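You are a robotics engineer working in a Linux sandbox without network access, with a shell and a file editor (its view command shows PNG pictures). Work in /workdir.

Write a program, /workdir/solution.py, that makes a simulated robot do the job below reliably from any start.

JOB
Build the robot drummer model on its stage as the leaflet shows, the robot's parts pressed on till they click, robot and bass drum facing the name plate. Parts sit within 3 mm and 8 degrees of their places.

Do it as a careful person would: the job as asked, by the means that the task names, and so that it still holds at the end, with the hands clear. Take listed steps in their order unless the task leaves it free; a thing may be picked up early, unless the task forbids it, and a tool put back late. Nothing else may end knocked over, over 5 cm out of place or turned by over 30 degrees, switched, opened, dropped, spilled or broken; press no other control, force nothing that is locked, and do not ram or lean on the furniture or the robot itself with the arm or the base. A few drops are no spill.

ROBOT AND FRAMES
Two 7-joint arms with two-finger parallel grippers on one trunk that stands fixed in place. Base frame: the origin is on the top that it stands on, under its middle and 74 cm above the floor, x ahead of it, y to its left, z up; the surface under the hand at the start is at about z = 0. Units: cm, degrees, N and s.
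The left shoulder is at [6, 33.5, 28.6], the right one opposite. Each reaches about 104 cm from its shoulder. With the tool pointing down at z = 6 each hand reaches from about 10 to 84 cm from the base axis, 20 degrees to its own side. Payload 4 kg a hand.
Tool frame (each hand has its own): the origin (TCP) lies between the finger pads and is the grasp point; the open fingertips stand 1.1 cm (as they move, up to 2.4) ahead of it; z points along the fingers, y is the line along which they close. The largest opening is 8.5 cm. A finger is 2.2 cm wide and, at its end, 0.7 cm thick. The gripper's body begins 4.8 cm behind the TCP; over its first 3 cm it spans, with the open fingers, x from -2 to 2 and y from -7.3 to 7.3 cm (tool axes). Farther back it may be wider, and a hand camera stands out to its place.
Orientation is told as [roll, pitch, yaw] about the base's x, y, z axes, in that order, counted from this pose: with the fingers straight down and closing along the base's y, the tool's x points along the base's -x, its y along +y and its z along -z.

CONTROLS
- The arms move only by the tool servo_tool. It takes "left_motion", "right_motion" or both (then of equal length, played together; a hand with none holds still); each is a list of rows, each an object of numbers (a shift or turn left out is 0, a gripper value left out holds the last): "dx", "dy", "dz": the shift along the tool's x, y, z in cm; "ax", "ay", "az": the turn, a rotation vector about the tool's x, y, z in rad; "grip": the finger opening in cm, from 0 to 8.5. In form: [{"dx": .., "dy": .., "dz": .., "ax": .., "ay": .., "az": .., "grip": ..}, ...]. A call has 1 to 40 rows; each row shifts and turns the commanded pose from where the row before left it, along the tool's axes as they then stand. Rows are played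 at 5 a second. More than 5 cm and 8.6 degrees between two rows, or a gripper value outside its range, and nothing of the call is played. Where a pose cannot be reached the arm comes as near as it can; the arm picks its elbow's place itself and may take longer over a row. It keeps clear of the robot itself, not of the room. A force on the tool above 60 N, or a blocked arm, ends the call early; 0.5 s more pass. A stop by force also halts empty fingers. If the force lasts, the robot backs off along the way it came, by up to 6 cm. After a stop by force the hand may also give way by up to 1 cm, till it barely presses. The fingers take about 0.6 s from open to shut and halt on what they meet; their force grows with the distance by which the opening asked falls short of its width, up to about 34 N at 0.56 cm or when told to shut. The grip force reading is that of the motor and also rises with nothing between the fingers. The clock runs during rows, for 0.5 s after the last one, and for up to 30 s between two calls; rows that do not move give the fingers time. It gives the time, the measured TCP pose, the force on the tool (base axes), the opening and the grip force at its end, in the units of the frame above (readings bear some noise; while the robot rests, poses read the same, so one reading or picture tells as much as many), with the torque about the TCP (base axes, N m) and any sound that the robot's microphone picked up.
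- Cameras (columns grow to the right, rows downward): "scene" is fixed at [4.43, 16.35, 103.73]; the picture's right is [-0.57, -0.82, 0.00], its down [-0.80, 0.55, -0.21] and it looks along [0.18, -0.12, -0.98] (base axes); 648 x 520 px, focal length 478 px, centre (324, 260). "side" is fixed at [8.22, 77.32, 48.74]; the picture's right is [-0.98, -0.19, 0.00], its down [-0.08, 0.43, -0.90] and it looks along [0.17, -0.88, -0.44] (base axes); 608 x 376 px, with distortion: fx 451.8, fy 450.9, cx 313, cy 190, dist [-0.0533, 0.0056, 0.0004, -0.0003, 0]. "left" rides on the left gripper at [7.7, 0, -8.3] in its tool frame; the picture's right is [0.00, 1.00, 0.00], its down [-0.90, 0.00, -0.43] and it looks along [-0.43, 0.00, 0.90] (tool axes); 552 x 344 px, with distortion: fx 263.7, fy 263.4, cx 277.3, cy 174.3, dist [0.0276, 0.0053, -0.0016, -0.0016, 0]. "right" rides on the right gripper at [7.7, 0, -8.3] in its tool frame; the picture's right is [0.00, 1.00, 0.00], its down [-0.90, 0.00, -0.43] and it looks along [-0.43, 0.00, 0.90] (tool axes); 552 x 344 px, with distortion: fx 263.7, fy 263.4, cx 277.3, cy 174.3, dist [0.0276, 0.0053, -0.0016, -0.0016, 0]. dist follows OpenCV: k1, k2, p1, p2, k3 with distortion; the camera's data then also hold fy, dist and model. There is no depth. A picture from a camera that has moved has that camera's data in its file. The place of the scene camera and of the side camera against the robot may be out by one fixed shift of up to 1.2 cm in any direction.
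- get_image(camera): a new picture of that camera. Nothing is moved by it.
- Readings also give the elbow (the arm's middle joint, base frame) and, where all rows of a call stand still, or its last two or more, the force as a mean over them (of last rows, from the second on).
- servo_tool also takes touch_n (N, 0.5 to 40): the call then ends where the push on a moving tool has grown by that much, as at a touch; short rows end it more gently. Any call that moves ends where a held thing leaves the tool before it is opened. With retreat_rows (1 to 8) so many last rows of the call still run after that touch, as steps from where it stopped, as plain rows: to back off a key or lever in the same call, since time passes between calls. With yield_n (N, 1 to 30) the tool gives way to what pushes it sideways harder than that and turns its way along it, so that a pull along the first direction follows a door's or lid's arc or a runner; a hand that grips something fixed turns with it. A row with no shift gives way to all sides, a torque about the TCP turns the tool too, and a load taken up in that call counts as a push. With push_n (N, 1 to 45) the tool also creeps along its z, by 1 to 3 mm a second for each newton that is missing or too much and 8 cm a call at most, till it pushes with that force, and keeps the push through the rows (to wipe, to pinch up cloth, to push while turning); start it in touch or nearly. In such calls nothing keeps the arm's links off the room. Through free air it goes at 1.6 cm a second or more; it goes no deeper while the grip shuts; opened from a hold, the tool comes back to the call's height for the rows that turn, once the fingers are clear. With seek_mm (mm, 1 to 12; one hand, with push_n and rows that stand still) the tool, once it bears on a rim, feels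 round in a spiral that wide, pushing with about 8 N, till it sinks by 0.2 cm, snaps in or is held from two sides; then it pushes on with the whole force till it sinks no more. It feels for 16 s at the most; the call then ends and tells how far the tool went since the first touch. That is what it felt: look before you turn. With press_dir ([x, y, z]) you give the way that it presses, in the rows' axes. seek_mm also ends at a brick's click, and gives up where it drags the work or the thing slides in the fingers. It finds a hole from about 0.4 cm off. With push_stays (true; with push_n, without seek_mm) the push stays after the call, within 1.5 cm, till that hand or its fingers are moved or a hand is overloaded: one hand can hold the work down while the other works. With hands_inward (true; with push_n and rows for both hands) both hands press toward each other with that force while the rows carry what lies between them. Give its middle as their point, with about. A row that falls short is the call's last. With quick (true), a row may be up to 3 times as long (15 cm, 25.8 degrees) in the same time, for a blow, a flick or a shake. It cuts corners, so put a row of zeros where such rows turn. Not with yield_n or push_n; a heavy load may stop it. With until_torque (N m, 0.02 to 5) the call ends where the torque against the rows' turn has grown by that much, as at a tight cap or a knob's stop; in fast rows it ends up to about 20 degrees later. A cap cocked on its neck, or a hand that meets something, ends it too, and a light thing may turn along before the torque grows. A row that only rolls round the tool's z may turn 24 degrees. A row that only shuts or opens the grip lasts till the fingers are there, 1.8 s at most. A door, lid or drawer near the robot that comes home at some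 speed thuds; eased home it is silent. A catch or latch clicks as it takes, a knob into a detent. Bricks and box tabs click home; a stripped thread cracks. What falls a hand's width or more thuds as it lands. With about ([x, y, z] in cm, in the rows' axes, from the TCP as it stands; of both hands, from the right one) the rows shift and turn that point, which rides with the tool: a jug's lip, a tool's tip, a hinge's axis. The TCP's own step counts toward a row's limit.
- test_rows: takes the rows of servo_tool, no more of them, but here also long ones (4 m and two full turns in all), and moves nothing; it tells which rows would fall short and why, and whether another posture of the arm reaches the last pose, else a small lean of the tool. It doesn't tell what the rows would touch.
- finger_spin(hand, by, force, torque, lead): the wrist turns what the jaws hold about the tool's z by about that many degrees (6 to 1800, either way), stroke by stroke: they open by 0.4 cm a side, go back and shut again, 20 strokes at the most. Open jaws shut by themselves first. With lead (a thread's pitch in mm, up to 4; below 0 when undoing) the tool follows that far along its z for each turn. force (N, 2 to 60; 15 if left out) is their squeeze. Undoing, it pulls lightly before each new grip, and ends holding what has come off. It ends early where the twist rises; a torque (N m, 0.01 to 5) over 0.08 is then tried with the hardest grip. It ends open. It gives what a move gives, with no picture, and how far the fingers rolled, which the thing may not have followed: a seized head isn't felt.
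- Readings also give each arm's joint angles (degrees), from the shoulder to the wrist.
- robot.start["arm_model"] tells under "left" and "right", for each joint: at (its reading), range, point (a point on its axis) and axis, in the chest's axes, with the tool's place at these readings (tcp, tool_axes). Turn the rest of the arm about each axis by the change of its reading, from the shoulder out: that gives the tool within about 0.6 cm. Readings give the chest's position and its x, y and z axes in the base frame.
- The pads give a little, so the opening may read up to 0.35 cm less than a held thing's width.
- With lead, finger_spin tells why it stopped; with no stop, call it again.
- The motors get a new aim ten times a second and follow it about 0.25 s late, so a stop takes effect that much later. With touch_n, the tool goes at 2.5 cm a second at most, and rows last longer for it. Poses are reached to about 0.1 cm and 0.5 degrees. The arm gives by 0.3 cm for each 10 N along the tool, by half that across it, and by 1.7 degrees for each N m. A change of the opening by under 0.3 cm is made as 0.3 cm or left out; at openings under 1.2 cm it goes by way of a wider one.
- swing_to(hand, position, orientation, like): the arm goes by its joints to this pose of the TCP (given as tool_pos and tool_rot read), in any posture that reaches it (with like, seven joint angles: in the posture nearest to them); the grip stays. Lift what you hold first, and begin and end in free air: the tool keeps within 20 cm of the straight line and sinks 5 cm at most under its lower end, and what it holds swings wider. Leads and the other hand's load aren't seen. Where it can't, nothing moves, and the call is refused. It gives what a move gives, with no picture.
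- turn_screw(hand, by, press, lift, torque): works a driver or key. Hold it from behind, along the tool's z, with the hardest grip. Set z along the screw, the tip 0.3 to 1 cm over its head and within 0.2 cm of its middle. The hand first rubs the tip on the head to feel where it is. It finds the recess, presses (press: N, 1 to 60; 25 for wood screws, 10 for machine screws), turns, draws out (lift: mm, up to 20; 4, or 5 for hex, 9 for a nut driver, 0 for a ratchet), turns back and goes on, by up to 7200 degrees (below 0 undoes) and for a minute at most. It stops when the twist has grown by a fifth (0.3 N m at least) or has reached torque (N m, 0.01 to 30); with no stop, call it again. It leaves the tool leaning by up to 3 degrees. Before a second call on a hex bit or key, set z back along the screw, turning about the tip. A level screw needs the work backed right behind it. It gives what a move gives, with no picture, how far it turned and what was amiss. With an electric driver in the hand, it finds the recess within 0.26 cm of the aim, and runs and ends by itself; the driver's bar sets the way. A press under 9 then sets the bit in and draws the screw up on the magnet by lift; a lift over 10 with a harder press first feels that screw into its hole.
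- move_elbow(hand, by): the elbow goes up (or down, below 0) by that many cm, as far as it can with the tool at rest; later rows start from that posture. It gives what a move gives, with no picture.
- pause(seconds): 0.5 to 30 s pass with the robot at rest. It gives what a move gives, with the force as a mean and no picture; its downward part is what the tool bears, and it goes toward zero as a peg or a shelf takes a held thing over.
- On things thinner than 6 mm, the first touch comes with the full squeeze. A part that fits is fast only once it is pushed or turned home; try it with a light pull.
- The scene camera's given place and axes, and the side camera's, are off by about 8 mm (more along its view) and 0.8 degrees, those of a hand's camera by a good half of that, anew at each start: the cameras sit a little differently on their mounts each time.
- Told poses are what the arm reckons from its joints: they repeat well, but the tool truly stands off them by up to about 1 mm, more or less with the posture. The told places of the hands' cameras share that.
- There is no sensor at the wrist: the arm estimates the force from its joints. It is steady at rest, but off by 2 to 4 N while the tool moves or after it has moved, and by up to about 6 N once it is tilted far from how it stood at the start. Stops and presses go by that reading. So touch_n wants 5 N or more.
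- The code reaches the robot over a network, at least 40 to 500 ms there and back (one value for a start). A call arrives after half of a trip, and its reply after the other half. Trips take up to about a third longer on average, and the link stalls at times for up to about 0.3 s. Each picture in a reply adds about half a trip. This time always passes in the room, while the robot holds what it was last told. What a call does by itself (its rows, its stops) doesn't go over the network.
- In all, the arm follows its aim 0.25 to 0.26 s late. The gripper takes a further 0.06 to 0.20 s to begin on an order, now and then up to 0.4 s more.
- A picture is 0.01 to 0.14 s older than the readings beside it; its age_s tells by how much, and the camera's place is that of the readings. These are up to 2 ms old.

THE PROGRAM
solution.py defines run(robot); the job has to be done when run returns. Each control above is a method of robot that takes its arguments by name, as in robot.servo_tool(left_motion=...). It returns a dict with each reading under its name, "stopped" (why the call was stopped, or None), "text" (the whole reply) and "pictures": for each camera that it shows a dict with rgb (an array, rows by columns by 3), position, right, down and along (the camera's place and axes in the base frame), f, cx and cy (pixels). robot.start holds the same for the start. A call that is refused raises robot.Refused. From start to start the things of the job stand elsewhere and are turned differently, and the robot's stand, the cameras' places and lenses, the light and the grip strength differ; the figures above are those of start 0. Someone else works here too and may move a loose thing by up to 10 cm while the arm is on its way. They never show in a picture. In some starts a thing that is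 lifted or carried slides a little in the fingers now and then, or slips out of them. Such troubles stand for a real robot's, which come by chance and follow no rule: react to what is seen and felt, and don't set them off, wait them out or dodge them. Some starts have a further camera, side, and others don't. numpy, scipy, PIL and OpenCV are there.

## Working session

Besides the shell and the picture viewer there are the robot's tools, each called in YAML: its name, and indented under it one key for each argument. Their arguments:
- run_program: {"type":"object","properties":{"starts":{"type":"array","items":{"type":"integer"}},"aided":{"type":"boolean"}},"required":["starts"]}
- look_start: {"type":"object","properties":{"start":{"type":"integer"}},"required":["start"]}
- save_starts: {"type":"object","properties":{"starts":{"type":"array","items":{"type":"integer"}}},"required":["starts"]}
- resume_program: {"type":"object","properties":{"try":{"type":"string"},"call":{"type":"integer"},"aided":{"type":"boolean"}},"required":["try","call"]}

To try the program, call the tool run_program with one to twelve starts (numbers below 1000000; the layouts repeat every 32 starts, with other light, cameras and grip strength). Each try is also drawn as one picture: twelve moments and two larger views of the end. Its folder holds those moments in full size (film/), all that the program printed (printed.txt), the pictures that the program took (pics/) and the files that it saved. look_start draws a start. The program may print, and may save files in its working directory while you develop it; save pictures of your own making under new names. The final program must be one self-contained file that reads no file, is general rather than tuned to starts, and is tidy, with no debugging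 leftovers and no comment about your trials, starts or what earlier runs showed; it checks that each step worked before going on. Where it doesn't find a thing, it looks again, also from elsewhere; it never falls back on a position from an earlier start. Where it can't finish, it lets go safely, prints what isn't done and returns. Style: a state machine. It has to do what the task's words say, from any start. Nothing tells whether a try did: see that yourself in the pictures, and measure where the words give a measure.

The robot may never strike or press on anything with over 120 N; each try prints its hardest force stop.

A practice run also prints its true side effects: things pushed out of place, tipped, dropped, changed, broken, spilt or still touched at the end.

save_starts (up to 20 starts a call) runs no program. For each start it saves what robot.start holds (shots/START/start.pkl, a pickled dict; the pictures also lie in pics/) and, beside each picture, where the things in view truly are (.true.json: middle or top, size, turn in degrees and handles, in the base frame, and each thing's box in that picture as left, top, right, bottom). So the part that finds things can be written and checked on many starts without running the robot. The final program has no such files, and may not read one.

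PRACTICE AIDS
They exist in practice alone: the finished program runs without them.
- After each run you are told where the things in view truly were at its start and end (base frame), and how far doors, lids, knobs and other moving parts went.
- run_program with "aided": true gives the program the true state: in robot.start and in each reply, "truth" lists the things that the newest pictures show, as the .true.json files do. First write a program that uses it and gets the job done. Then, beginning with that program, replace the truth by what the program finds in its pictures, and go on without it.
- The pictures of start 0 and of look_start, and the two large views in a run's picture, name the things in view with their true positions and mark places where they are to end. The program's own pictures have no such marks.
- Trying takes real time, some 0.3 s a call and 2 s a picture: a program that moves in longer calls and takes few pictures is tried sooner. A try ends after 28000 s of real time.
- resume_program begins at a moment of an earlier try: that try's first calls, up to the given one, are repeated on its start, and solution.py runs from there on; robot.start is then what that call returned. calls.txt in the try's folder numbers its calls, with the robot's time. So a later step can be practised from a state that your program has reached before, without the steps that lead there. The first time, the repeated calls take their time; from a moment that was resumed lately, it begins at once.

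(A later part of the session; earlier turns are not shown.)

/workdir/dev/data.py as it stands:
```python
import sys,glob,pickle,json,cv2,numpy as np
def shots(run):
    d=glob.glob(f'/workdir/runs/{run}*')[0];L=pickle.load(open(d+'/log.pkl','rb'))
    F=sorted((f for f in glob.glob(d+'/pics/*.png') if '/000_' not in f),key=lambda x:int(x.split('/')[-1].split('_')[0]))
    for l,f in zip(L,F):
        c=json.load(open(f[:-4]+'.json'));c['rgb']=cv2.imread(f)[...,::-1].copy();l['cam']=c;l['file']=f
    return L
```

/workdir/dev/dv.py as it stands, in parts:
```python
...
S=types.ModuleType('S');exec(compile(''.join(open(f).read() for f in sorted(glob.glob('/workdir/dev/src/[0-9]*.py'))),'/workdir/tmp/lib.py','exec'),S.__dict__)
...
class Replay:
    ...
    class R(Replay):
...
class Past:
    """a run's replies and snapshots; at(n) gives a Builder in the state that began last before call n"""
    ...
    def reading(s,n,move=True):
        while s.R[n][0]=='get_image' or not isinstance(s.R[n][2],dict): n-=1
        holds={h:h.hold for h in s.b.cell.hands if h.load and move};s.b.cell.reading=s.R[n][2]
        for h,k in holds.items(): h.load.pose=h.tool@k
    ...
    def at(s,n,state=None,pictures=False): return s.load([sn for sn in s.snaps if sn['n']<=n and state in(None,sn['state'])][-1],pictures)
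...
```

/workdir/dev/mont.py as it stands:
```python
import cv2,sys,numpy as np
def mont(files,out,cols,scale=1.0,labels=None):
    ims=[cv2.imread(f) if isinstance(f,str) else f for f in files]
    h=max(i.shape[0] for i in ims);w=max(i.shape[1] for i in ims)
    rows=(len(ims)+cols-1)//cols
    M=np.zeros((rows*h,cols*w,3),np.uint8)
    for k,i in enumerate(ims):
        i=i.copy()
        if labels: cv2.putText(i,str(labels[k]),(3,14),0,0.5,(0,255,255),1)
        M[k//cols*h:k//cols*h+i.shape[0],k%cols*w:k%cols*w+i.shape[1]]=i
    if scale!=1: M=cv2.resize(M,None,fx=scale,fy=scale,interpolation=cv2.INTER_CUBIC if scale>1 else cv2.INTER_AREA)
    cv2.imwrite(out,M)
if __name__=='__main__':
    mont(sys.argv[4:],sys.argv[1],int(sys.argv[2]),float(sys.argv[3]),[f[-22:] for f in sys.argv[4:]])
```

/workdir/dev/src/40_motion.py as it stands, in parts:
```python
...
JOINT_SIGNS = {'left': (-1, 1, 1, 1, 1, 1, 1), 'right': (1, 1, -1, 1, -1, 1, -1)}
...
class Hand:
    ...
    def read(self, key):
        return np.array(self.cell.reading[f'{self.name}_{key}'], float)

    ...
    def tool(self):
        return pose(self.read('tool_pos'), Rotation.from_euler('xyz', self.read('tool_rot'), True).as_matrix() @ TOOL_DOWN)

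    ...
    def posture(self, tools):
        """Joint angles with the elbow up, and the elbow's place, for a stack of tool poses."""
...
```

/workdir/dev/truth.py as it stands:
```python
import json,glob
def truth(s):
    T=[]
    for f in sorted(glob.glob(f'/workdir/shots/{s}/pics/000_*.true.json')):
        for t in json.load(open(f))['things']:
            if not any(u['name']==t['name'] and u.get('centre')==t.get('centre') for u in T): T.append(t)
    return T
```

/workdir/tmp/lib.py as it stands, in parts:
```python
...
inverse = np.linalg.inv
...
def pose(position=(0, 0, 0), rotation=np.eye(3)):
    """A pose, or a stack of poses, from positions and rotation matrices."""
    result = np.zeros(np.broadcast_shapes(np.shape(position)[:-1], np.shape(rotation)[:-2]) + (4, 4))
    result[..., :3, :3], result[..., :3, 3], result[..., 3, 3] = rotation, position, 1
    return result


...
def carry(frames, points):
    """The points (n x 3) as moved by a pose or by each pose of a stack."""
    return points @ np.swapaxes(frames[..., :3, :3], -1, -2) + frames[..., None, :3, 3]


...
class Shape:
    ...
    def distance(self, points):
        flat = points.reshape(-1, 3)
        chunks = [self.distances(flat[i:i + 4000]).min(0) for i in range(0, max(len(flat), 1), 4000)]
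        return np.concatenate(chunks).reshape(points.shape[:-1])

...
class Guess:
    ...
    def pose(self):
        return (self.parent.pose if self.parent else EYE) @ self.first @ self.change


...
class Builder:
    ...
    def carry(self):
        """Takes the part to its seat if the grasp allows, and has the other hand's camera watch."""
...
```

run_program:
  starts: [11,4,6,7,15,21]

```text
start 11: the program ran to its end; ended at 900 s after 410 calls; force stops 0; side effects: pressed on project rack with the arm or base; picture: runs/022_start11/film.png
truly, at the start (base frame, cm): model stage middle [32.3, -2.5, 2.2], turned -90.0 degrees; model bass drum middle [37.8, 17.5, 5.3], turned -90.0 degrees; small model tom middle [17.5, 23.8, 2.3], turned 144.0 degrees; large model tom middle [17.1, 34.3, 2.7], turned 58.0 degrees; model floor tom middle [38.3, 30.0, 3.5], turned -90.0 degrees; model snare drum middle [17.9, 4.8, 3.4], turned 159.0 degrees; model cymbal stand middle [28.3, 14.5, 6.3], turned -90.0 degrees; large model cymbal middle [0.2, 10.6, 0.8], turned -44.0 degrees; model cymbal stand middle [49.0, -16.5, 4.8], turned 30.0 degrees; small model cymbal middle [15.9, -6.3, 1.7], turned 20.0 degrees; seated robot legs middle [38.3, -35.5, 3.7], turned -90.0 degrees; robot torso middle [38.8, -27.0, 3.6], turned -90.0 degrees; robot arm middle [13.4, -25.2, 1.5], turned -118.0 degrees; robot arm middle [19.9, -42.0, 1.0], turned -91.0 degrees; robot head middle [23.3, -36.5, 2.2], turned -90.0 degrees; drummer leaflet middle [58.2, -2.5, 13.3], turned -90.0 degrees
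truly, at the end (base frame, cm): model stage middle [32.3, -2.5, 2.2], turned -90.0 degrees; model bass drum middle [27.1, -2.5, 6.9], turned -92.0 degrees; small model tom middle [27.1, -5.1, 11.7], turned 144.0 degrees; large model tom middle [27.2, 0.0, 12.1], turned 76.0 degrees; model floor tom middle [35.1, 4.1, 5.1], turned -70.0 degrees; model snare drum middle [35.2, -9.1, 5.0], turned -142.0 degrees; model cymbal stand middle [27.2, 7.3, 7.9], turned -110.0 degrees; large model cymbal middle [27.2, 7.3, 13.1], turned -104.0 degrees; model cymbal stand middle [27.1, -12.3, 7.9], turned 164.0 degrees; small model cymbal middle [27.1, -12.3, 13.1], turned 21.0 degrees; seated robot legs middle [28.2, -23.0, 3.7], turned -81.0 degrees; robot torso middle [38.8, -27.0, 3.6], turned -90.0 degrees; robot arm middle [13.4, -25.3, 1.5], turned -118.0 degrees; robot arm middle [19.8, -42.0, 1.0], turned -91.0 degrees; robot head middle [23.3, -36.5, 2.2], turned -90.0 degrees; teal band t-shirt middle [32.8, 56.9, 3.6], its own corners (two of the hem, then the upper outer ends) [[32.3, 64.8, 0.5], [33.1, 57.6, 0.5], [22.9, 52.0, 0.5], [40.4, 62.4, 0.5]], the middle of its top edge [30.4, 48.5, 0.9], 21% lying open
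truly, parts that move: cooler swing button slides from 0 (shut) to 1 (open) mm: -0 at the start, -0 to -0 on the way, -0 at the end
SURVEY, stage: the left arm was stopped: stopped in row 2 (left hand): the arm was blocked; the commanded pose is now the measured one
PICK, legs: the fingers did not close on it
CARRY, legs: the right arm was stopped: stopped in row 2 (right hand): the arm was blocked (upper arm on something outside); the commanded pose is now the measured one
CARRY, legs: the right arm was stopped: stopped in row 2 (right hand): the arm was blocked (upper arm on something outside); the commanded pose is now the measured one
CARRY, legs: the right arm was stopped: stopped in row 1 (right hand): the arm was blocked (upper arm on something outside); the commanded pose is now the measured one
SET_DOWN, legs: the right arm was stopped: stopped in row 2 (right hand): the arm was blocked (upper arm on something outside); the commanded pose is now the measured one
FIND, legs: the left arm fell short of its path
PICK, snare drum: the right arm was stopped: stopped in row 4 (right hand): the arm was blocked (upper arm on something outside); the commanded pose is now the measured one
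PICK, small cymbal's stand: it is not where it was
Not done: legs, torso, right arm, left arm, head
clock 900 setbacks 9

start 4: the program ran to its end; ended at 1173 s after 561 calls; force stops 0; side effects: none; picture: runs/022_start4/film.png
truly, at the start (base frame, cm): model stage middle [37.3, 2.5, 2.2], turned -90.0 degrees; model bass drum middle [42.8, 22.5, 5.3], turned -90.0 degrees; small model tom middle [13.5, 20.2, 1.5], turned -14.0 degrees; large model tom middle [21.6, 47.1, 2.0], turned 1.0 degrees; model floor tom middle [43.3, 35.0, 3.5], turned -90.0 degrees; model snare drum middle [33.3, 28.5, 3.4], turned -90.0 degrees; model cymbal stand middle [33.3, 19.5, 6.3], turned -90.0 degrees; large model cymbal middle [10.1, 21.1, 0.8], turned 156.0 degrees; model cymbal stand middle [35.1, -12.9, 6.3], turned -5.0 degrees; small model cymbal middle [12.3, 5.0, 0.8], turned -132.0 degrees; seated robot legs middle [43.3, -30.5, 3.7], turned -90.0 degrees; robot torso middle [43.8, -22.0, 3.6], turned -90.0 degrees; robot arm middle [34.7, -36.5, 1.5], turned 1.0 degrees; robot arm middle [28.2, -24.0, 2.4], turned -90.0 degrees; robot head middle [14.5, -24.1, 1.3], turned 62.0 degrees; drummer leaflet middle [61.0, 4.7, 13.3], turned -90.0 degrees
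truly, at the end (base frame, cm): model stage middle [37.4, 2.5, 2.2], turned -90.0 degrees; model bass drum middle [32.2, 2.5, 6.9], turned -90.0 degrees; small model tom middle [32.2, -0.1, 11.7], turned -48.0 degrees; large model tom middle [32.2, 5.1, 12.1], turned 8.0 degrees; model floor tom middle [40.2, 9.1, 5.1], turned -50.0 degrees; model snare drum middle [40.2, -4.2, 5.0], turned 171.0 degrees; model cymbal stand middle [32.2, 12.3, 7.9], turned -130.0 degrees; large model cymbal middle [32.2, 12.3, 13.1], turned 135.0 degrees; model cymbal stand middle [32.2, -7.3, 7.9], turned 15.0 degrees; small model cymbal middle [32.2, -7.3, 13.1], turned -132.0 degrees; seated robot legs middle [41.7, 2.5, 5.3], turned -90.0 degrees; robot torso middle [43.2, 2.4, 9.8], turned -90.0 degrees; robot arm middle [40.6, -0.7, 11.0], turned -90.0 degrees; robot arm middle [40.6, 5.6, 11.0], turned -90.0 degrees; robot head middle [43.2, 2.4, 12.8], turned -90.0 degrees; cooler swing button middle [42.7, -61.9, 2.0], slid to -0.0 (shut 0.0, open 0.1)
truly, parts that move: seventh cooler louvre turns from 0 (shut) to 35 (open) degrees: 0 at the start, 0 to 0 on the way, 0 at the end; cooler swing button slides from 0 (shut) to 1 (open) mm: -0 at the start, -0 to -0 on the way, -0 at the end
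PASS_ON, small tom: the other hand does not see it
The drummer is built.
clock 1172 setbacks 1

start 6: the program ran to its end; ended at 1143 s after 531 calls; force stops 0; side effects: none; picture: runs/022_start6/film.png
truly, at the start (base frame, cm): model stage middle [39.5, -3.7, 2.2], turned 90.0 degrees; model bass drum middle [42.8, 17.5, 5.3], turned -90.0 degrees; small model tom middle [6.0, 19.7, 1.4], turned 12.0 degrees; large model tom middle [21.3, 33.2, 2.7], turned 34.0 degrees; model floor tom middle [43.3, 30.0, 3.5], turned -90.0 degrees; model snare drum middle [7.0, 7.4, 2.5], turned 176.0 degrees; model cymbal stand middle [49.2, 12.4, 6.3], turned -36.0 degrees; large model cymbal middle [20.6, 24.7, 1.7], turned 5.0 degrees; model cymbal stand middle [45.3, -19.5, 6.3], turned -90.0 degrees; small model cymbal middle [10.7, -9.6, 0.8], turned -30.0 degrees; seated robot legs middle [43.3, -35.5, 3.7], turned -90.0 degrees; robot torso middle [43.8, -27.0, 3.6], turned -90.0 degrees; robot arm middle [21.9, -22.5, 1.5], turned -50.0 degrees; robot arm middle [27.2, -43.4, 1.1], turned -92.0 degrees; robot head middle [11.5, -25.8, 1.3], turned 124.0 degrees; drummer leaflet middle [63.6, -3.2, 13.3], turned -90.0 degrees
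truly, at the end (base frame, cm): model stage middle [39.5, -3.7, 2.2], turned 90.0 degrees; model bass drum middle [44.7, -3.7, 6.9], turned 88.0 degrees; small model tom middle [44.8, -1.2, 11.7], turned -68.0 degrees; large model tom middle [44.7, -6.3, 12.1], turned 93.0 degrees; model floor tom middle [36.7, -10.3, 5.1], turned -171.0 degrees; model snare drum middle [36.7, 2.9, 5.0], turned -144.0 degrees; model cymbal stand middle [44.7, 6.1, 7.9], turned -15.0 degrees; large model cymbal middle [44.7, -13.5, 13.1], turned 5.0 degrees; model cymbal stand middle [44.7, -13.5, 7.9], turned -70.0 degrees; small model cymbal middle [44.7, 6.0, 13.1], turned -9.0 degrees; seated robot legs middle [35.2, -3.7, 5.3], turned 89.0 degrees; robot torso middle [33.7, -3.7, 9.8], turned 90.0 degrees; robot arm middle [36.3, -0.5, 11.0], turned 90.0 degrees; robot arm middle [36.3, -6.9, 11.0], turned 90.0 degrees; robot head middle [33.7, -3.7, 12.8], turned 90.0 degrees; teal band t-shirt middle [37.8, 56.9, 3.6], its own corners (two of the hem, then the upper outer ends) [[37.3, 64.8, 0.5], [38.1, 57.6, 0.5], [27.9, 52.0, 0.5], [45.4, 62.4, 0.5]], the middle of its top edge [35.4, 48.5, 0.9], 21% lying open
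truly, parts that move: cooler swing button slides from 0 (shut) to 1 (open) mm: -0 at the start, -0 to -0 on the way, -0 at the end
The drummer is built.
clock 1143 setbacks 0

start 7: the program ran to its end; ended at 1210 s after 535 calls; force stops 0; side effects: none; picture: runs/022_start7/film.png
truly, at the start (base frame, cm): model stage middle [37.3, -2.5, 2.2], turned -90.0 degrees; model bass drum middle [42.8, 17.5, 5.3], turned -90.0 degrees; small model tom middle [23.3, 16.2, 2.3], turned -18.0 degrees; large model tom middle [19.7, 32.4, 2.7], turned -95.0 degrees; model floor tom middle [43.3, 30.0, 3.5], turned -90.0 degrees; model snare drum middle [16.5, 22.7, 1.9], turned 46.0 degrees; model cymbal stand middle [49.7, 2.9, 6.3], turned 5.0 degrees; large model cymbal middle [19.6, 5.2, 1.7], turned -48.0 degrees; model cymbal stand middle [45.3, -19.5, 6.3], turned -90.0 degrees; small model cymbal middle [23.9, -3.8, 1.7], turned -111.0 degrees; seated robot legs middle [43.3, -35.5, 3.7], turned -90.0 degrees; robot torso middle [51.4, -30.1, 1.8], turned 87.0 degrees; robot arm middle [28.2, -21.5, 2.4], turned -90.0 degrees; robot arm middle [16.2, -24.8, 1.0], turned -180.0 degrees; robot head middle [28.3, -36.5, 2.2], turned -90.0 degrees; drummer leaflet middle [63.2, -2.5, 13.3], turned -90.0 degrees
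truly, at the end (base frame, cm): model stage middle [37.4, -2.5, 2.2], turned -90.0 degrees; model bass drum middle [32.2, -2.5, 6.9], turned -89.0 degrees; small model tom middle [32.2, -5.1, 11.7], turned 104.0 degrees; large model tom middle [32.2, 0.1, 12.1], turned -52.0 degrees; model floor tom middle [40.2, 4.1, 5.1], turned -9.0 degrees; model snare drum middle [40.2, -9.1, 5.0], turned -155.0 degrees; model cymbal stand middle [32.2, 7.3, 7.9], turned 25.0 degrees; large model cymbal middle [32.2, 7.3, 13.1], turned -8.0 degrees; model cymbal stand middle [32.2, -12.3, 7.9], turned -90.0 degrees; small model cymbal middle [32.2, -12.3, 13.1], turned -171.0 degrees; seated robot legs middle [41.7, -2.5, 5.3], turned -90.0 degrees; robot torso middle [43.2, -2.5, 9.8], turned -90.0 degrees; robot arm middle [40.6, 0.7, 11.0], turned -90.0 degrees; robot arm middle [40.6, -5.7, 11.0], turned -90.0 degrees; robot head middle [43.2, -2.5, 12.8], turned -90.0 degrees; teal band t-shirt middle [37.7, 56.9, 3.6], its own corners (two of the hem, then the upper outer ends) [[37.3, 64.8, 0.5], [38.1, 57.6, 0.5], [27.9, 52.0, 0.5], [45.4, 62.4, 0.5]], the middle of its top edge [35.4, 48.5, 0.9], 21% lying open
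truly, parts that move: cooler swing button slides from 0 (shut) to 1 (open) mm: -0 at the start, -0 to -0 on the way, -0 at the end
The drummer is built.
clock 1210 setbacks 0

start 15: the program ran to its end; ended at 1018 s after 524 calls; force stops 0; side effects: none; picture: runs/022_start15/film.png
truly, at the start (base frame, cm): model stage middle [37.3, -2.5, 2.2], turned -90.0 degrees; model bass drum middle [42.8, 17.5, 5.3], turned -90.0 degrees; small model tom middle [14.6, 14.3, 1.5], turned 92.0 degrees; large model tom middle [20.8, 35.4, 2.7], turned -141.0 degrees; model floor tom middle [43.3, 30.0, 3.5], turned -90.0 degrees; model snare drum middle [2.6, 16.2, 2.5], turned 29.0 degrees; model cymbal stand middle [33.3, 14.5, 6.3], turned -90.0 degrees; large model cymbal middle [18.3, 5.4, 1.6], turned 11.0 degrees; model cymbal stand middle [40.0, -18.2, 6.3], turned 147.0 degrees; small model cymbal middle [11.3, -7.7, 0.8], turned 171.0 degrees; seated robot legs middle [43.3, -35.5, 3.7], turned -90.0 degrees; robot torso middle [43.8, -27.0, 3.6], turned -90.0 degrees; robot arm middle [28.2, -21.5, 2.4], turned -90.0 degrees; robot arm middle [16.7, -28.2, 0.6], turned 81.0 degrees; robot head middle [29.2, -43.4, 1.3], turned 30.0 degrees; drummer leaflet middle [62.6, -5.3, 13.3], turned -93.0 degrees
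truly, at the end (base frame, cm): model stage middle [37.4, -2.5, 2.2], turned -90.0 degrees; model bass drum middle [32.2, -2.5, 6.9], turned -90.0 degrees; small model tom middle [32.2, -5.1, 11.7], turned -66.0 degrees; large model tom middle [32.2, 0.1, 12.1], turned -122.0 degrees; model floor tom middle [40.2, 4.1, 5.1], turned 51.0 degrees; model snare drum middle [40.1, -9.1, 5.0], turned -74.0 degrees; model cymbal stand middle [32.2, 7.3, 7.9], turned -9.0 degrees; large model cymbal middle [32.2, 7.3, 13.1], turned 86.0 degrees; model cymbal stand middle [32.1, -12.3, 7.9], turned 167.0 degrees; small model cymbal middle [32.2, -12.2, 13.1], turned 171.0 degrees; seated robot legs middle [41.7, -2.5, 5.3], turned -90.0 degrees; robot torso middle [43.2, -2.5, 9.8], turned -90.0 degrees; robot arm middle [40.6, 0.7, 11.0], turned -90.0 degrees; robot arm middle [40.6, -5.7, 11.0], turned -90.0 degrees; robot head middle [43.2, -2.5, 12.8], turned -90.0 degrees; teal band t-shirt middle [37.8, 56.9, 3.6], its own corners (two of the hem, then the upper outer ends) [[37.3, 64.8, 0.5], [38.1, 57.6, 0.5], [27.9, 52.0, 0.5], [45.4, 62.4, 0.5]], the middle of its top edge [35.4, 48.5, 0.9], 21% lying open
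truly, parts that move: cooler swing button slides from 0 (shut) to 1 (open) mm: -0 at the start, -0 to -0 on the way, -0 at the end; seventh cooler louvre turns from 0 (shut) to 35 (open) degrees: 0 at the start, 0 to 0 on the way, 0 at the end; cooler speed button slides from 0 (shut) to 1 (open) mm: -0 at the start, -0 to -0 on the way, -0 at the end
CARRY, torso: the left arm fell short of its path
CARRY, torso: the left arm fell short of its path
The drummer is built.
clock 1018 setbacks 2

start 21: the program ran to its end; ended at 1299 s after 740 calls; force stops 0; side effects: none; picture: runs/022_start21/film.png
truly, at the start (base frame, cm): model stage middle [37.3, -7.5, 2.2], turned -90.0 degrees; model bass drum middle [42.8, 12.5, 5.3], turned -90.0 degrees; small model tom middle [24.5, -8.0, 2.3], turned -124.0 degrees; large model tom middle [19.1, 26.8, 2.7], turned 175.0 degrees; model floor tom middle [43.3, 25.0, 3.5], turned -90.0 degrees; model snare drum middle [7.9, 8.7, 2.5], turned -119.0 degrees; model cymbal stand middle [33.3, 9.5, 6.3], turned -90.0 degrees; large model cymbal middle [20.2, 2.3, 1.7], turned 155.0 degrees; model cymbal stand middle [52.5, -24.8, 5.4], turned 3.0 degrees; small model cymbal middle [17.1, -15.0, 1.3], turned -50.0 degrees; seated robot legs middle [43.4, -40.5, 3.7], turned -90.0 degrees; robot torso middle [43.8, -32.0, 3.6], turned -90.0 degrees; robot arm middle [15.4, -34.3, 0.6], turned 151.0 degrees; robot arm middle [20.4, -26.6, 1.5], turned -168.0 degrees; robot head middle [28.3, -41.5, 2.2], turned -90.0 degrees; drummer leaflet middle [63.5, -0.2, 13.3], turned -89.0 degrees
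truly, at the end (base frame, cm): model stage middle [37.3, -7.5, 2.2], turned -90.0 degrees; model bass drum middle [32.1, -7.5, 6.9], turned -89.0 degrees; small model tom middle [32.2, -10.1, 11.7], turned -43.0 degrees; large model tom middle [32.1, -4.9, 12.1], turned -125.0 degrees; model floor tom middle [40.1, -0.9, 5.1], turned -11.0 degrees; model snare drum middle [40.1, -14.1, 5.0], turned -79.0 degrees; model cymbal stand middle [32.1, 2.3, 7.9], turned -51.0 degrees; large model cymbal middle [20.2, 2.3, 1.7], turned 155.0 degrees; model cymbal stand middle [32.1, -17.3, 7.9], turned 3.0 degrees; small model cymbal middle [17.1, -15.0, 1.3], turned -50.0 degrees; seated robot legs middle [41.7, -7.5, 5.3], turned -90.0 degrees; robot torso middle [34.9, -28.5, 3.6], turned -120.0 degrees; robot arm middle [15.4, -34.3, 0.6], turned 151.0 degrees; robot arm middle [20.3, -26.6, 1.5], turned -168.0 degrees; robot head middle [28.3, -41.5, 2.2], turned -90.0 degrees; teal band t-shirt middle [37.7, 51.9, 3.6], its own corners (two of the hem, then the upper outer ends) [[37.3, 59.8, 0.5], [38.1, 52.6, 0.5], [27.9, 47.0, 0.5], [45.4, 57.4, 0.5]], the middle of its top edge [35.4, 43.5, 0.9], 21% lying open
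truly, parts that move: cooler swing button slides from 0 (shut) to 1 (open) mm: -0 at the start, -0 to -0 on the way, -0 at the end
LINE_UP, torso: it does not hold still over its peg
CARRY, torso: the right arm fell short of its path
CARRY, torso: the right arm fell short of its path
CARRY, torso: the right arm fell short of its path
LINE_UP, torso: it does not hold still over its peg
CARRY, torso: the right arm fell short of its path
PICK, large cymbal: there is no way to grip it
PICK, large cymbal: there is no way to grip it
PICK, large cymbal: there is no way to grip it
PICK, large cymbal: there is no way to grip it
PICK, large cymbal: there is no way to grip it
PICK, large cymbal: there is no way to grip it
PICK, large cymbal: there is no way to grip it
PICK, large cymbal: there is no way to grip it
PICK, small cymbal: the fingers did not close on it
PICK, small cymbal: the fingers did not close on it
PICK, small cymbal: the fingers did not close on it
PICK, small cymbal: the fingers did not close on it
PICK, small cymbal: the fingers did not close on it
PICK, small cymbal: the fingers did not close on it
PICK, small cymbal: it is not where it was
PICK, small cymbal: the fingers did not close on it
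Not done: torso, right arm, left arm, head, large cymbal, small cymbal
clock 1299 setbacks 22
```

```bash
cd /workdir; head -50 runs/022_start11/log.txt | cut -c1-200; cat > /tmp/t.py <<'EOF'
from dv import *
P=Past('022_start11');b=P.at(300);print('board',b.scene.board.pose[:3,3])
for i,(n,k,r) in enumerate(P.R[:170]):
    if i and n!='get_image' and isinstance(r,dict) and (i<8 or n!='servo_tool' or any(isinstance(x[2],dict) and x[2].get('stopped') and 'blocked' in x[2]['stopped'] for x in P.R[i:i+2])):
        P.reading(i,False);h=b.cell.hands[k.get('hand')=='right' or 'right_motion' in k]
        j,e=h.posture(h.tool[None]);print(i,n[:4],len(k.get(h.name+'_motion',[])),h.name[0],h.tool[:3,3].round(1),'elbow',h.read('elbow').round(1),'model',e[0].round(1),'j',(h.read('joint angles')*S.JOINT_SIGNS[h.name]).round(),'room %.1f'%(b.scene.rack.shape.distance(S.carry(S.inverse(b.scene.rack.pose),h.read('elbow')[None]))[0]),str(r['stopped'])[31:50])
    elif isinstance(r,str): print(i,n,r[:100])
print({k:v for k,v in P.R[0][2].items() if 'elbow' in k or 'pos' in k or 'joint' in k})
EOF
dev/py /tmp/t.py | cut -c1-200
```

```text
   0 #0 SURVEY  
  21 #3    stop left row 2 (left hand): the arm was blocked; the commanded pose is now the measured one [41.63 17.7  28.17] [0.8 0.  0.9] 
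  21 #3   !! the left arm was stopped: stopped in row 2 (left hand): the arm was blocked; the commanded pose is now the measured one
  21 #3 RECOVER  
  22 #4    stop left row 3 (left hand): the arm was blocked (forearm on something outside); the commanded pose  [41.06 17.83 28.2 ] [-0.9 -0.1  0.5] 
  24 #5    stop right row 4 (right hand): the arm was blocked (forearm on something outside); the commanded pose [ 42.54 -17.    29.36] [0.4 0.4 1.5] 
  24 #5 SURVEY  
 120 #47    found [('torso', True), ('left arm', True), ('head', True)]
 120 #47 FIND legs 
 120 #47 PICK legs 
 155 #51    refine True 0.72 [ 0.01 -0.01 -0.05 -0.13 -0.07 -0.09]
 163 #55   !! the fingers did not close on it
 163 #55 RECOVER legs right
 165 #58    measure 2 [0.76] stage [-0.   -0.03 -0.  ]
 165 #58 FIND legs right
 187 #65    confirm legs False 0.06 False [ 39.83 -35.48   0.92  -0.28   0.21 -89.88]
 187 #65    confirm legs False 0.07 False [ 39.83 -35.48   0.92  -0.28   0.21 -89.88]
 187 #65    confirm legs True 0.68 True [ 31.68 -34.97   0.89  -0.06  -0.27 -87.66]
 187 #65    found []
 187 #65 PICK legs right
 194 #68    refine True 0.65 [-0.01  0.02  0.01 -0.02  0.03 -0.01]
 201 #71    grip right at [ 31.7  -34.96   0.9 ] g [0.   0.26 5.49] [ 0.   -0.17 -0.98] w 3.58/3.60 tilt 10
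 203 #72 CARRY legs right
 203 #73    load True 0.60 [-0.07 -0.03  0.04  0.1  -0.7  -0.01]
 212 #80    stop right row 2 (right hand): the arm was blocked (upper arm on something outside); the commanded po [35.64 -5.91 15.41] [-0.4 -0.8 -0.8] h 7.43
 212 #80   !! the right arm was stopped: stopped in row 2 (right hand): the arm was blocked (upper arm on something outside); the commanded pose is now the measured one
 212 #80 RECOVER legs right
 212 #82    measure 2 [0.86] stage [-0.01  0.04  0.06]
 212 #82 CARRY legs right
 212 #83    load True 0.71 [-0.01 -0.01  0.05 -0.04  0.1   0.01]
 217 #86    stop right row 2 (right hand): the arm was blocked (upper arm on something outside); the commanded po [35.28 -5.61 15.97] [ 1.3 -1.1  0.1] h 7.94
 217 #86   !! the right arm was stopped: stopped in row 2 (right hand): the arm was blocked (upper arm on something outside); the commanded pose is now the measured one
 217 #86 RECOVER legs right
 217 #88    measure 2 [0.86] stage [-0.    0.    0.01]
 217 #88 CARRY legs right
 217 #89    load True 0.71 [ 0.01 -0.02 -0.02 -0.   -0.11  0.07]
 222 #92    stop right row 1 (right hand): the arm was blocked (upper arm on something outside); the commanded po [36.35 -5.46 16.76] [ 1.3 -1.7  1. ] h 8.73
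 222 #92   !! the right arm was stopped: stopped in row 1 (right hand): the arm was blocked (upper arm on something outside); the commanded pose is now the measured one
 222 #92 RECOVER legs right
 222 #94    measure 2 [0.86] stage [ 0.01  0.01 -0.  ]
 222 #94 CARRY legs right
 222 #95    load True 0.71 [-0.07 -0.03  0.01  0.05 -0.02 -0.08]
 222 #95 SET_DOWN legs right
 227 #98    stop right row 2 (right hand): the arm was blocked (upper arm on something outside); the commanded po [35.88 -5.8  16.75] [ 0.3  0.3 -0.5] h 8.71
 227 #98   !! the right arm was stopped: stopped in row 2 (right hand): the arm was blocked (upper arm on something outside); the commanded pose is now the measured one
 227 #98 RECOVER legs right
 227 #100    measure 2 [0.87] stage [-0.   -0.01 -0.  ]
 227 #100 CARRY legs right
 227 #101    load True 0.72 [ 0.05  0.05 -0.    0.01  0.01 -0.01]
 227 #101 SET_DOWN legs right
board [29.43 -2.66  0.  ]
1 move 0 l [42.5 17.5 29. ] elbow [11.8 15.1 66.2] model [14.9 29.2 69.5] j [ -75.   26.   77.   96.  -26.   79. -174.] room 22.3 
2 swin 0 l [41.9 17.5 28. ] elbow [15.7 29.4 69.4] model [15.6 28.9 69.4] j [-23.  14.   0.  95.  -0.  72. 157.] room 18.4 
3 serv 5 l [41.6 17.7 28.2] elbow [15.3 29.6 69.5] model [15.1 29.1 69.5] j [-23.  14.   0.  96.   0.  72. 157.] room 18.8 he arm was blocked;
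4 serv 5 l [41.1 17.8 28.2] elbow [15.3 29.6 69.5] model [15.1 29.1 69.5] j [-23.  14.   0.  96.   0.  73. 157.] room 18.8 he arm was blocked 
5 serv 5 r [ 42.5 -17.   29.4] elbow [ 29.8 -45.4  61. ] model [ 15.2 -28.9  69.4] j [ -25.   40.   89.   91.  -40.   88. -116.] room 7.4 the arm was blocked
6 move 0 r [ 42.1 -17.4  27.4] elbow [ 28.9 -45.2  61.7] model [ 15.8 -28.8  69.3] j [ -26.   39.   84.   94.  -38.   84. -118.] room 7.6 as blocked (forearm
7 swin 0 r [ 42.  -17.4  27.4] elbow [ 16.1 -29.7  69.3] model [ 15.8 -28.8  69.3] j [  21.   15.    2.   96.   -0.   71. -156.] room 18.3 
42 move 0 r [ 26.1 -24.6  23.6] elbow [  4.9 -41.5  69.8] model [  1.4 -35.   70.4] j [ 78. -12. -46. 128. -11.  62. 122.] room 29.5 
49 move 0 r [ 36.2 -31.6  19. ] elbow [ 12.8 -37.9  69.9] model [ 12.2 -32.7  70.2] j [ 134.  -12. -127.  123.  -13.   51.   36.] room 21.6 
61 move 0 r [ 34.5 -40.6   8.5] elbow [ 14.4 -61.8  58.1] model [ 19.1 -59.5  58.5] j [ 103.  -46. -168.  134.   54.   46.  118.] room 22.0 
63 move 0 r [ 35.7 -39.6   9. ] elbow [ 19.  -57.   60.6] model [ 23.  -53.6  61.1] j [ 115.  -41. -165.  125.   37.   49.   45.] room 16.5 
66 move 0 r [ 38.1 -39.9  10.4] elbow [ 22.1 -51.1  63. ] model [ 24.7 -47.6  63.3] j [ 128.  -35. -165.  117.   24.   52.  -34.] room 13.0 
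75 move 0 r [ 33.5 -11.8  16.6] elbow [ 19.8 -32.7  68.4] model [ 16.8 -27.5  68.9] j [ 174.  -20. -143.  119.    0.   46.   24.] room 14.6 
76 swing_to it found no way there; nothing moved
78 move 0 r [34.6 -6.9 16.1] elbow [ 25.5 -33.   65.9] model [ 19.3 -24.7  67.6] j [ 175.  -28. -134.  112.   -9.   48.   40.] room 8.9 
79 swing_to it found no way there; nothing moved
80 serv 2 r [35.6 -5.9 15.4] elbow [ 28.4 -33.2  64.3] model [ 20.6 -23.4  66.9] j [ 175.  -33. -129.  109.  -17.   50.   49.] room 6.4 the arm was blocked
84 move 0 r [35.6 -5.9 15.4] elbow [ 28.3 -33.2  64.3] model [ 20.5 -23.4  66.9] j [ 175.  -33. -129.  109.  -17.   50.   49.] room 6.5 
85 swing_to it found no way there; nothing moved
86 serv 2 r [35.3 -5.6 16. ] elbow [ 28.3 -33.7  64.3] model [ 19.9 -23.6  67.1] j [ 174.  -33. -126.  109.  -18.   51.   52.] room 6.5 the arm was blocked
90 move 0 r [35.3 -5.6 16. ] elbow [ 28.3 -33.6  64.3] model [ 19.9 -23.6  67.2] j [ 174.  -33. -126.  109.  -18.   51.   52.] room 6.5 
91 swing_to it found no way there; nothing moved
92 serv 4 r [36.4 -5.5 16.8] elbow [ 28.3 -33.8  64.3] model [ 19.4 -23.6  67.4] j [ 174.  -33. -124.  108.  -22.   52.   56.] room 6.5 the arm was blocked
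96 move 0 r [36.3 -5.4 16.8] elbow [ 28.3 -33.7  64.3] model [ 19.4 -23.6  67.4] j [ 174.  -33. -124.  108.  -22.   52.   56.] room 6.5 
97 swing_to it found no way there; nothing moved
98 serv 2 r [35.9 -5.8 16.8] elbow [ 28.3 -34.   64.3] model [ 19.  -23.7  67.5] j [ 174.  -33. -123.  109.  -24.   53.   55.] room 6.5 the arm was blocked
102 move 0 r [35.9 -5.8 16.8] elbow [ 28.3 -33.9  64.3] model [ 19.  -23.7  67.5] j [ 174.  -33. -123.  109.  -24.   53.   55.] room 6.5 
103 swing_to it found no way there; nothing moved
105 move 0 r [ 34.7 -11.8  14.1] elbow [ 26.3 -34.6  65.4] model [ 19.4 -25.   67.6] j [ 171.  -30. -129.  116.  -21.   49.   47.] room 8.2 
107 move 0 r [ 32.7 -17.6  12.2] elbow [ 24.2 -34.6  66.5] model [ 19.4 -26.4  67.9] j [ 170.  -26. -136.  123.  -19.   45.   38.] room 10.2 
120 move 0 r [ 33.  -11.8  20. ] elbow [ 17.9 -32.4  69. ] model [ 14.9 -27.8  69.4] j [ 175.  -17. -140.  114.   -2.   56.   38.] room 16.5 
121 serv 4 r [28.2 -3.4 18.7] elbow [ 28.1 -33.4  64.4] model [ 15.6 -23.7  68.5] j [ 175.  -32. -113.  111.  -23.   57.   81.] room 6.7 the arm was blocked
124 move 0 r [28.2 -3.4 18.7] elbow [ 28.1 -33.4  64.4] model [ 15.5 -23.7  68.5] j [ 175.  -32. -113.  111.  -23.   57.   81.] room 6.7 
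125 swin 0 r [28.2 -3.5 18.7] elbow [ 15.9 -24.1  68.5] model [ 15.5 -23.7  68.5] j [ 44.  18.  -0. 110.  13.  55.  45.] room 18.5 
134 swin 0 r [30.  -3.4 11.7] elbow [ 22.1 -17.4  64.2] model [ 21.4 -16.7  64.2] j [ 45.  32.   2. 103.   5.  57.  17.] room 12.5 
154 swin 0 l [38.4 28.2 13.9] elbow [19.7 28.3 68.1] model [19.4 27.7 68.1] j [-21.  20.  -0. 120.  20.  46.  55.] room 14.4 
{'left_tool_pos': [42.46, 17.44, 29.03], 'left_joint angles': [73.4, 54.7, 112.9, 96.0, -51.0, 104.8, -144.5], 'left_elbow': [17.32, 0.2, 52.4], 'right_tool_pos': [42.87, -16.77, 27.41], 'right_joint 
```

```bash
cd /workdir && awk '/FIND torso/,/SET_DOWN/' runs/022_start21/log.txt | grep -v "LINE_UP\|SEAT" | cut -c1-230 | head -34; echo; grep -A14 -m1 "PICK small cymbal " runs/022_start21/log.txt | cut -c1-170;  grep -A8 -m1 "CARRY torso" runs/022_start15/log.txt | cut -c1-230
```

```text
 173 #77 FIND torso right
 235 #118    confirm torso True 0.50 False [ 43.97 -32.07   0.97   0.36  -0.19 -89.76]
 255 #128    confirm torso True 0.43 True [ 44.01 -32.02   0.97   0.38  -0.41 -90.02]
 255 #128 PICK torso right
 267 #137    refine True 0.74 [ 0.02 -0.   -0.03 -0.13  0.03 -0.06]
 273 #140    grip right at [ 44.   -32.04   0.95] g [-0.19  0.    3.97] [ 0.17  0.   -0.98] w 2.81/2.85 tilt 10
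 274 #141 CARRY torso right
 274 #142    load True 0.63 [-0.03 -0.04 -0.05  0.45 -0.43  0.26]
 292 #153    watch [-23.5   -0.12   9.41] own [ 0.49  7.83 14.07]
 292 #155    load True 0.67 [-0.    0.08  0.02 -0.3   0.18 -0.17]
 292 #155    measure 2 [0.67 0.68 0.61] stage [-0.02  0.04 -0.19] [1.29 0.55 3.18 0.68 0.36 0.32] [-0.01 -0.02  0.05 -0.23 -0.11 -0.32]
 294 #159    load True 0.66 [-0.01  0.02 -0.   -0.09 -0.12 -0.02]
 294 #159    measure 2 [0.66 0.67 0.62] stage [ 0.01 -0.01  0.01] [ 1.12  0.55  2.83  0.04  0.58 -0.13] [-0.   -0.01  0.05 -0.11 -0.12 -0.39]
 298 #163    load True 0.66 [ 0.01  0.06  0.01 -0.09 -0.2   0.16]
 298 #163    measure 2 [0.66 0.66 0.64] stage [-0.01 -0.01  0.01] [ 1.04  0.64  2.58  0.32  0.93 -0.7 ] [-0.   -0.01  0.05 -0.16 -0.17 -0.31]
 300 #167    load True 0.66 [ 0.02  0.06  0.05 -0.18  0.03  0.15]
 300 #167    measure 2 [0.66 0.66 0.62] stage [-0.02  0.01  0.01] [ 0.97  0.55  2.37  0.35  0.92 -0.82] [ 0.   -0.01  0.05 -0.17 -0.08 -0.28]
 304 #171    load True 0.66 [ 0.02  0.03 -0.01 -0.27 -0.1   0.03]
 304 #171    measure 2 [0.67 0.65 0.63] stage [ 0.01 -0.01 -0.01] [ 0.89  0.68  2.19  0.38  0.82 -1.39] [ 0.   -0.01  0.05 -0.08 -0.06 -0.28]
 306 #172   !! it does not hold still over its peg
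 306 #172 RECOVER torso right
 307 #175    measure 2 [0.67] stage [ 0.05 -0.11 -0.01]
 307 #175 CARRY torso right
 307 #176    load True 0.61 [ 0.03  0.09  0.04 -0.32  0.37  0.05]
 317 #187   !! the right arm fell short of its path
 317 #187 RECOVER torso right
 317 #189    measure 2 [0.67] stage [0.01 0.   0.  ]
 317 #189 CARRY torso right
 317 #190    load True 0.61 [-0.02  0.03 -0.08 -0.09 -0.25 -0.12]
 327 #201   !! the right arm fell short of its path
 327 #201 RECOVER torso right
 327 #203    measure 2 [0.67] stage [-0.01  0.01 -0.02]
 327 #203 CARRY torso right
 327 #204    load True 0.62 [-0.   -0.01  0.03  0.    0.1  -0.07]

 904 #573 PICK small cymbal right
 926 #576    refine True 0.23 [-0.13  0.02 -0.08  2.83 -0.78 -0.01]
 934 #580   !! the fingers did not close on it
 934 #580 RECOVER small cymbal right
 935 #583    measure 2 [0.64] stage [-0.03  0.1   0.06]
 935 #583 FIND small cymbal right
 952 #588    confirm small cymbal True 0.28 False [ 21.     2.94   1.8  -26.78  13.62 -39.38]
 961 #591    confirm small cymbal True 0.29 False [ 20.99   3.04   1.57 -23.38  11.95 -39.63]
 972 #598    confirm small cymbal True 0.33 False [ 20.88   3.03   1.58 -22.21   7.57 -39.  ]
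 977 #600    confirm small cymbal True 0.34 False [ 20.88   3.08   1.6  -23.2    7.25 -38.83]
 977 #600 PICK small cymbal right
 980 #602    refine True 0.32 [-0.06  0.    0.13 -3.53 -0.26  0.01]
 987 #606   !! the fingers did not close on it
 987 #606 RECOVER small cymbal right
 989 #609    measure 2 [0.8] stage [ 0.04 -0.01 -0.13]
 160 #71 CARRY torso right
 160 #72    load True 0.61 [-0.01 -0.06 -0.   -0.01 -0.02 -0.13]
 170 #77   !! the left arm fell short of its path
 170 #77 RECOVER torso right
 170 #79    measure 2 [0.64] stage [0.04 0.03 0.05]
 170 #79 CARRY torso right
 170 #80    load True 0.55 [ 0.01 -0.   -0.03  0.12  0.02  0.2 ]
 176 #84   !! the left arm fell short of its path
 176 #84 RECOVER torso right
```

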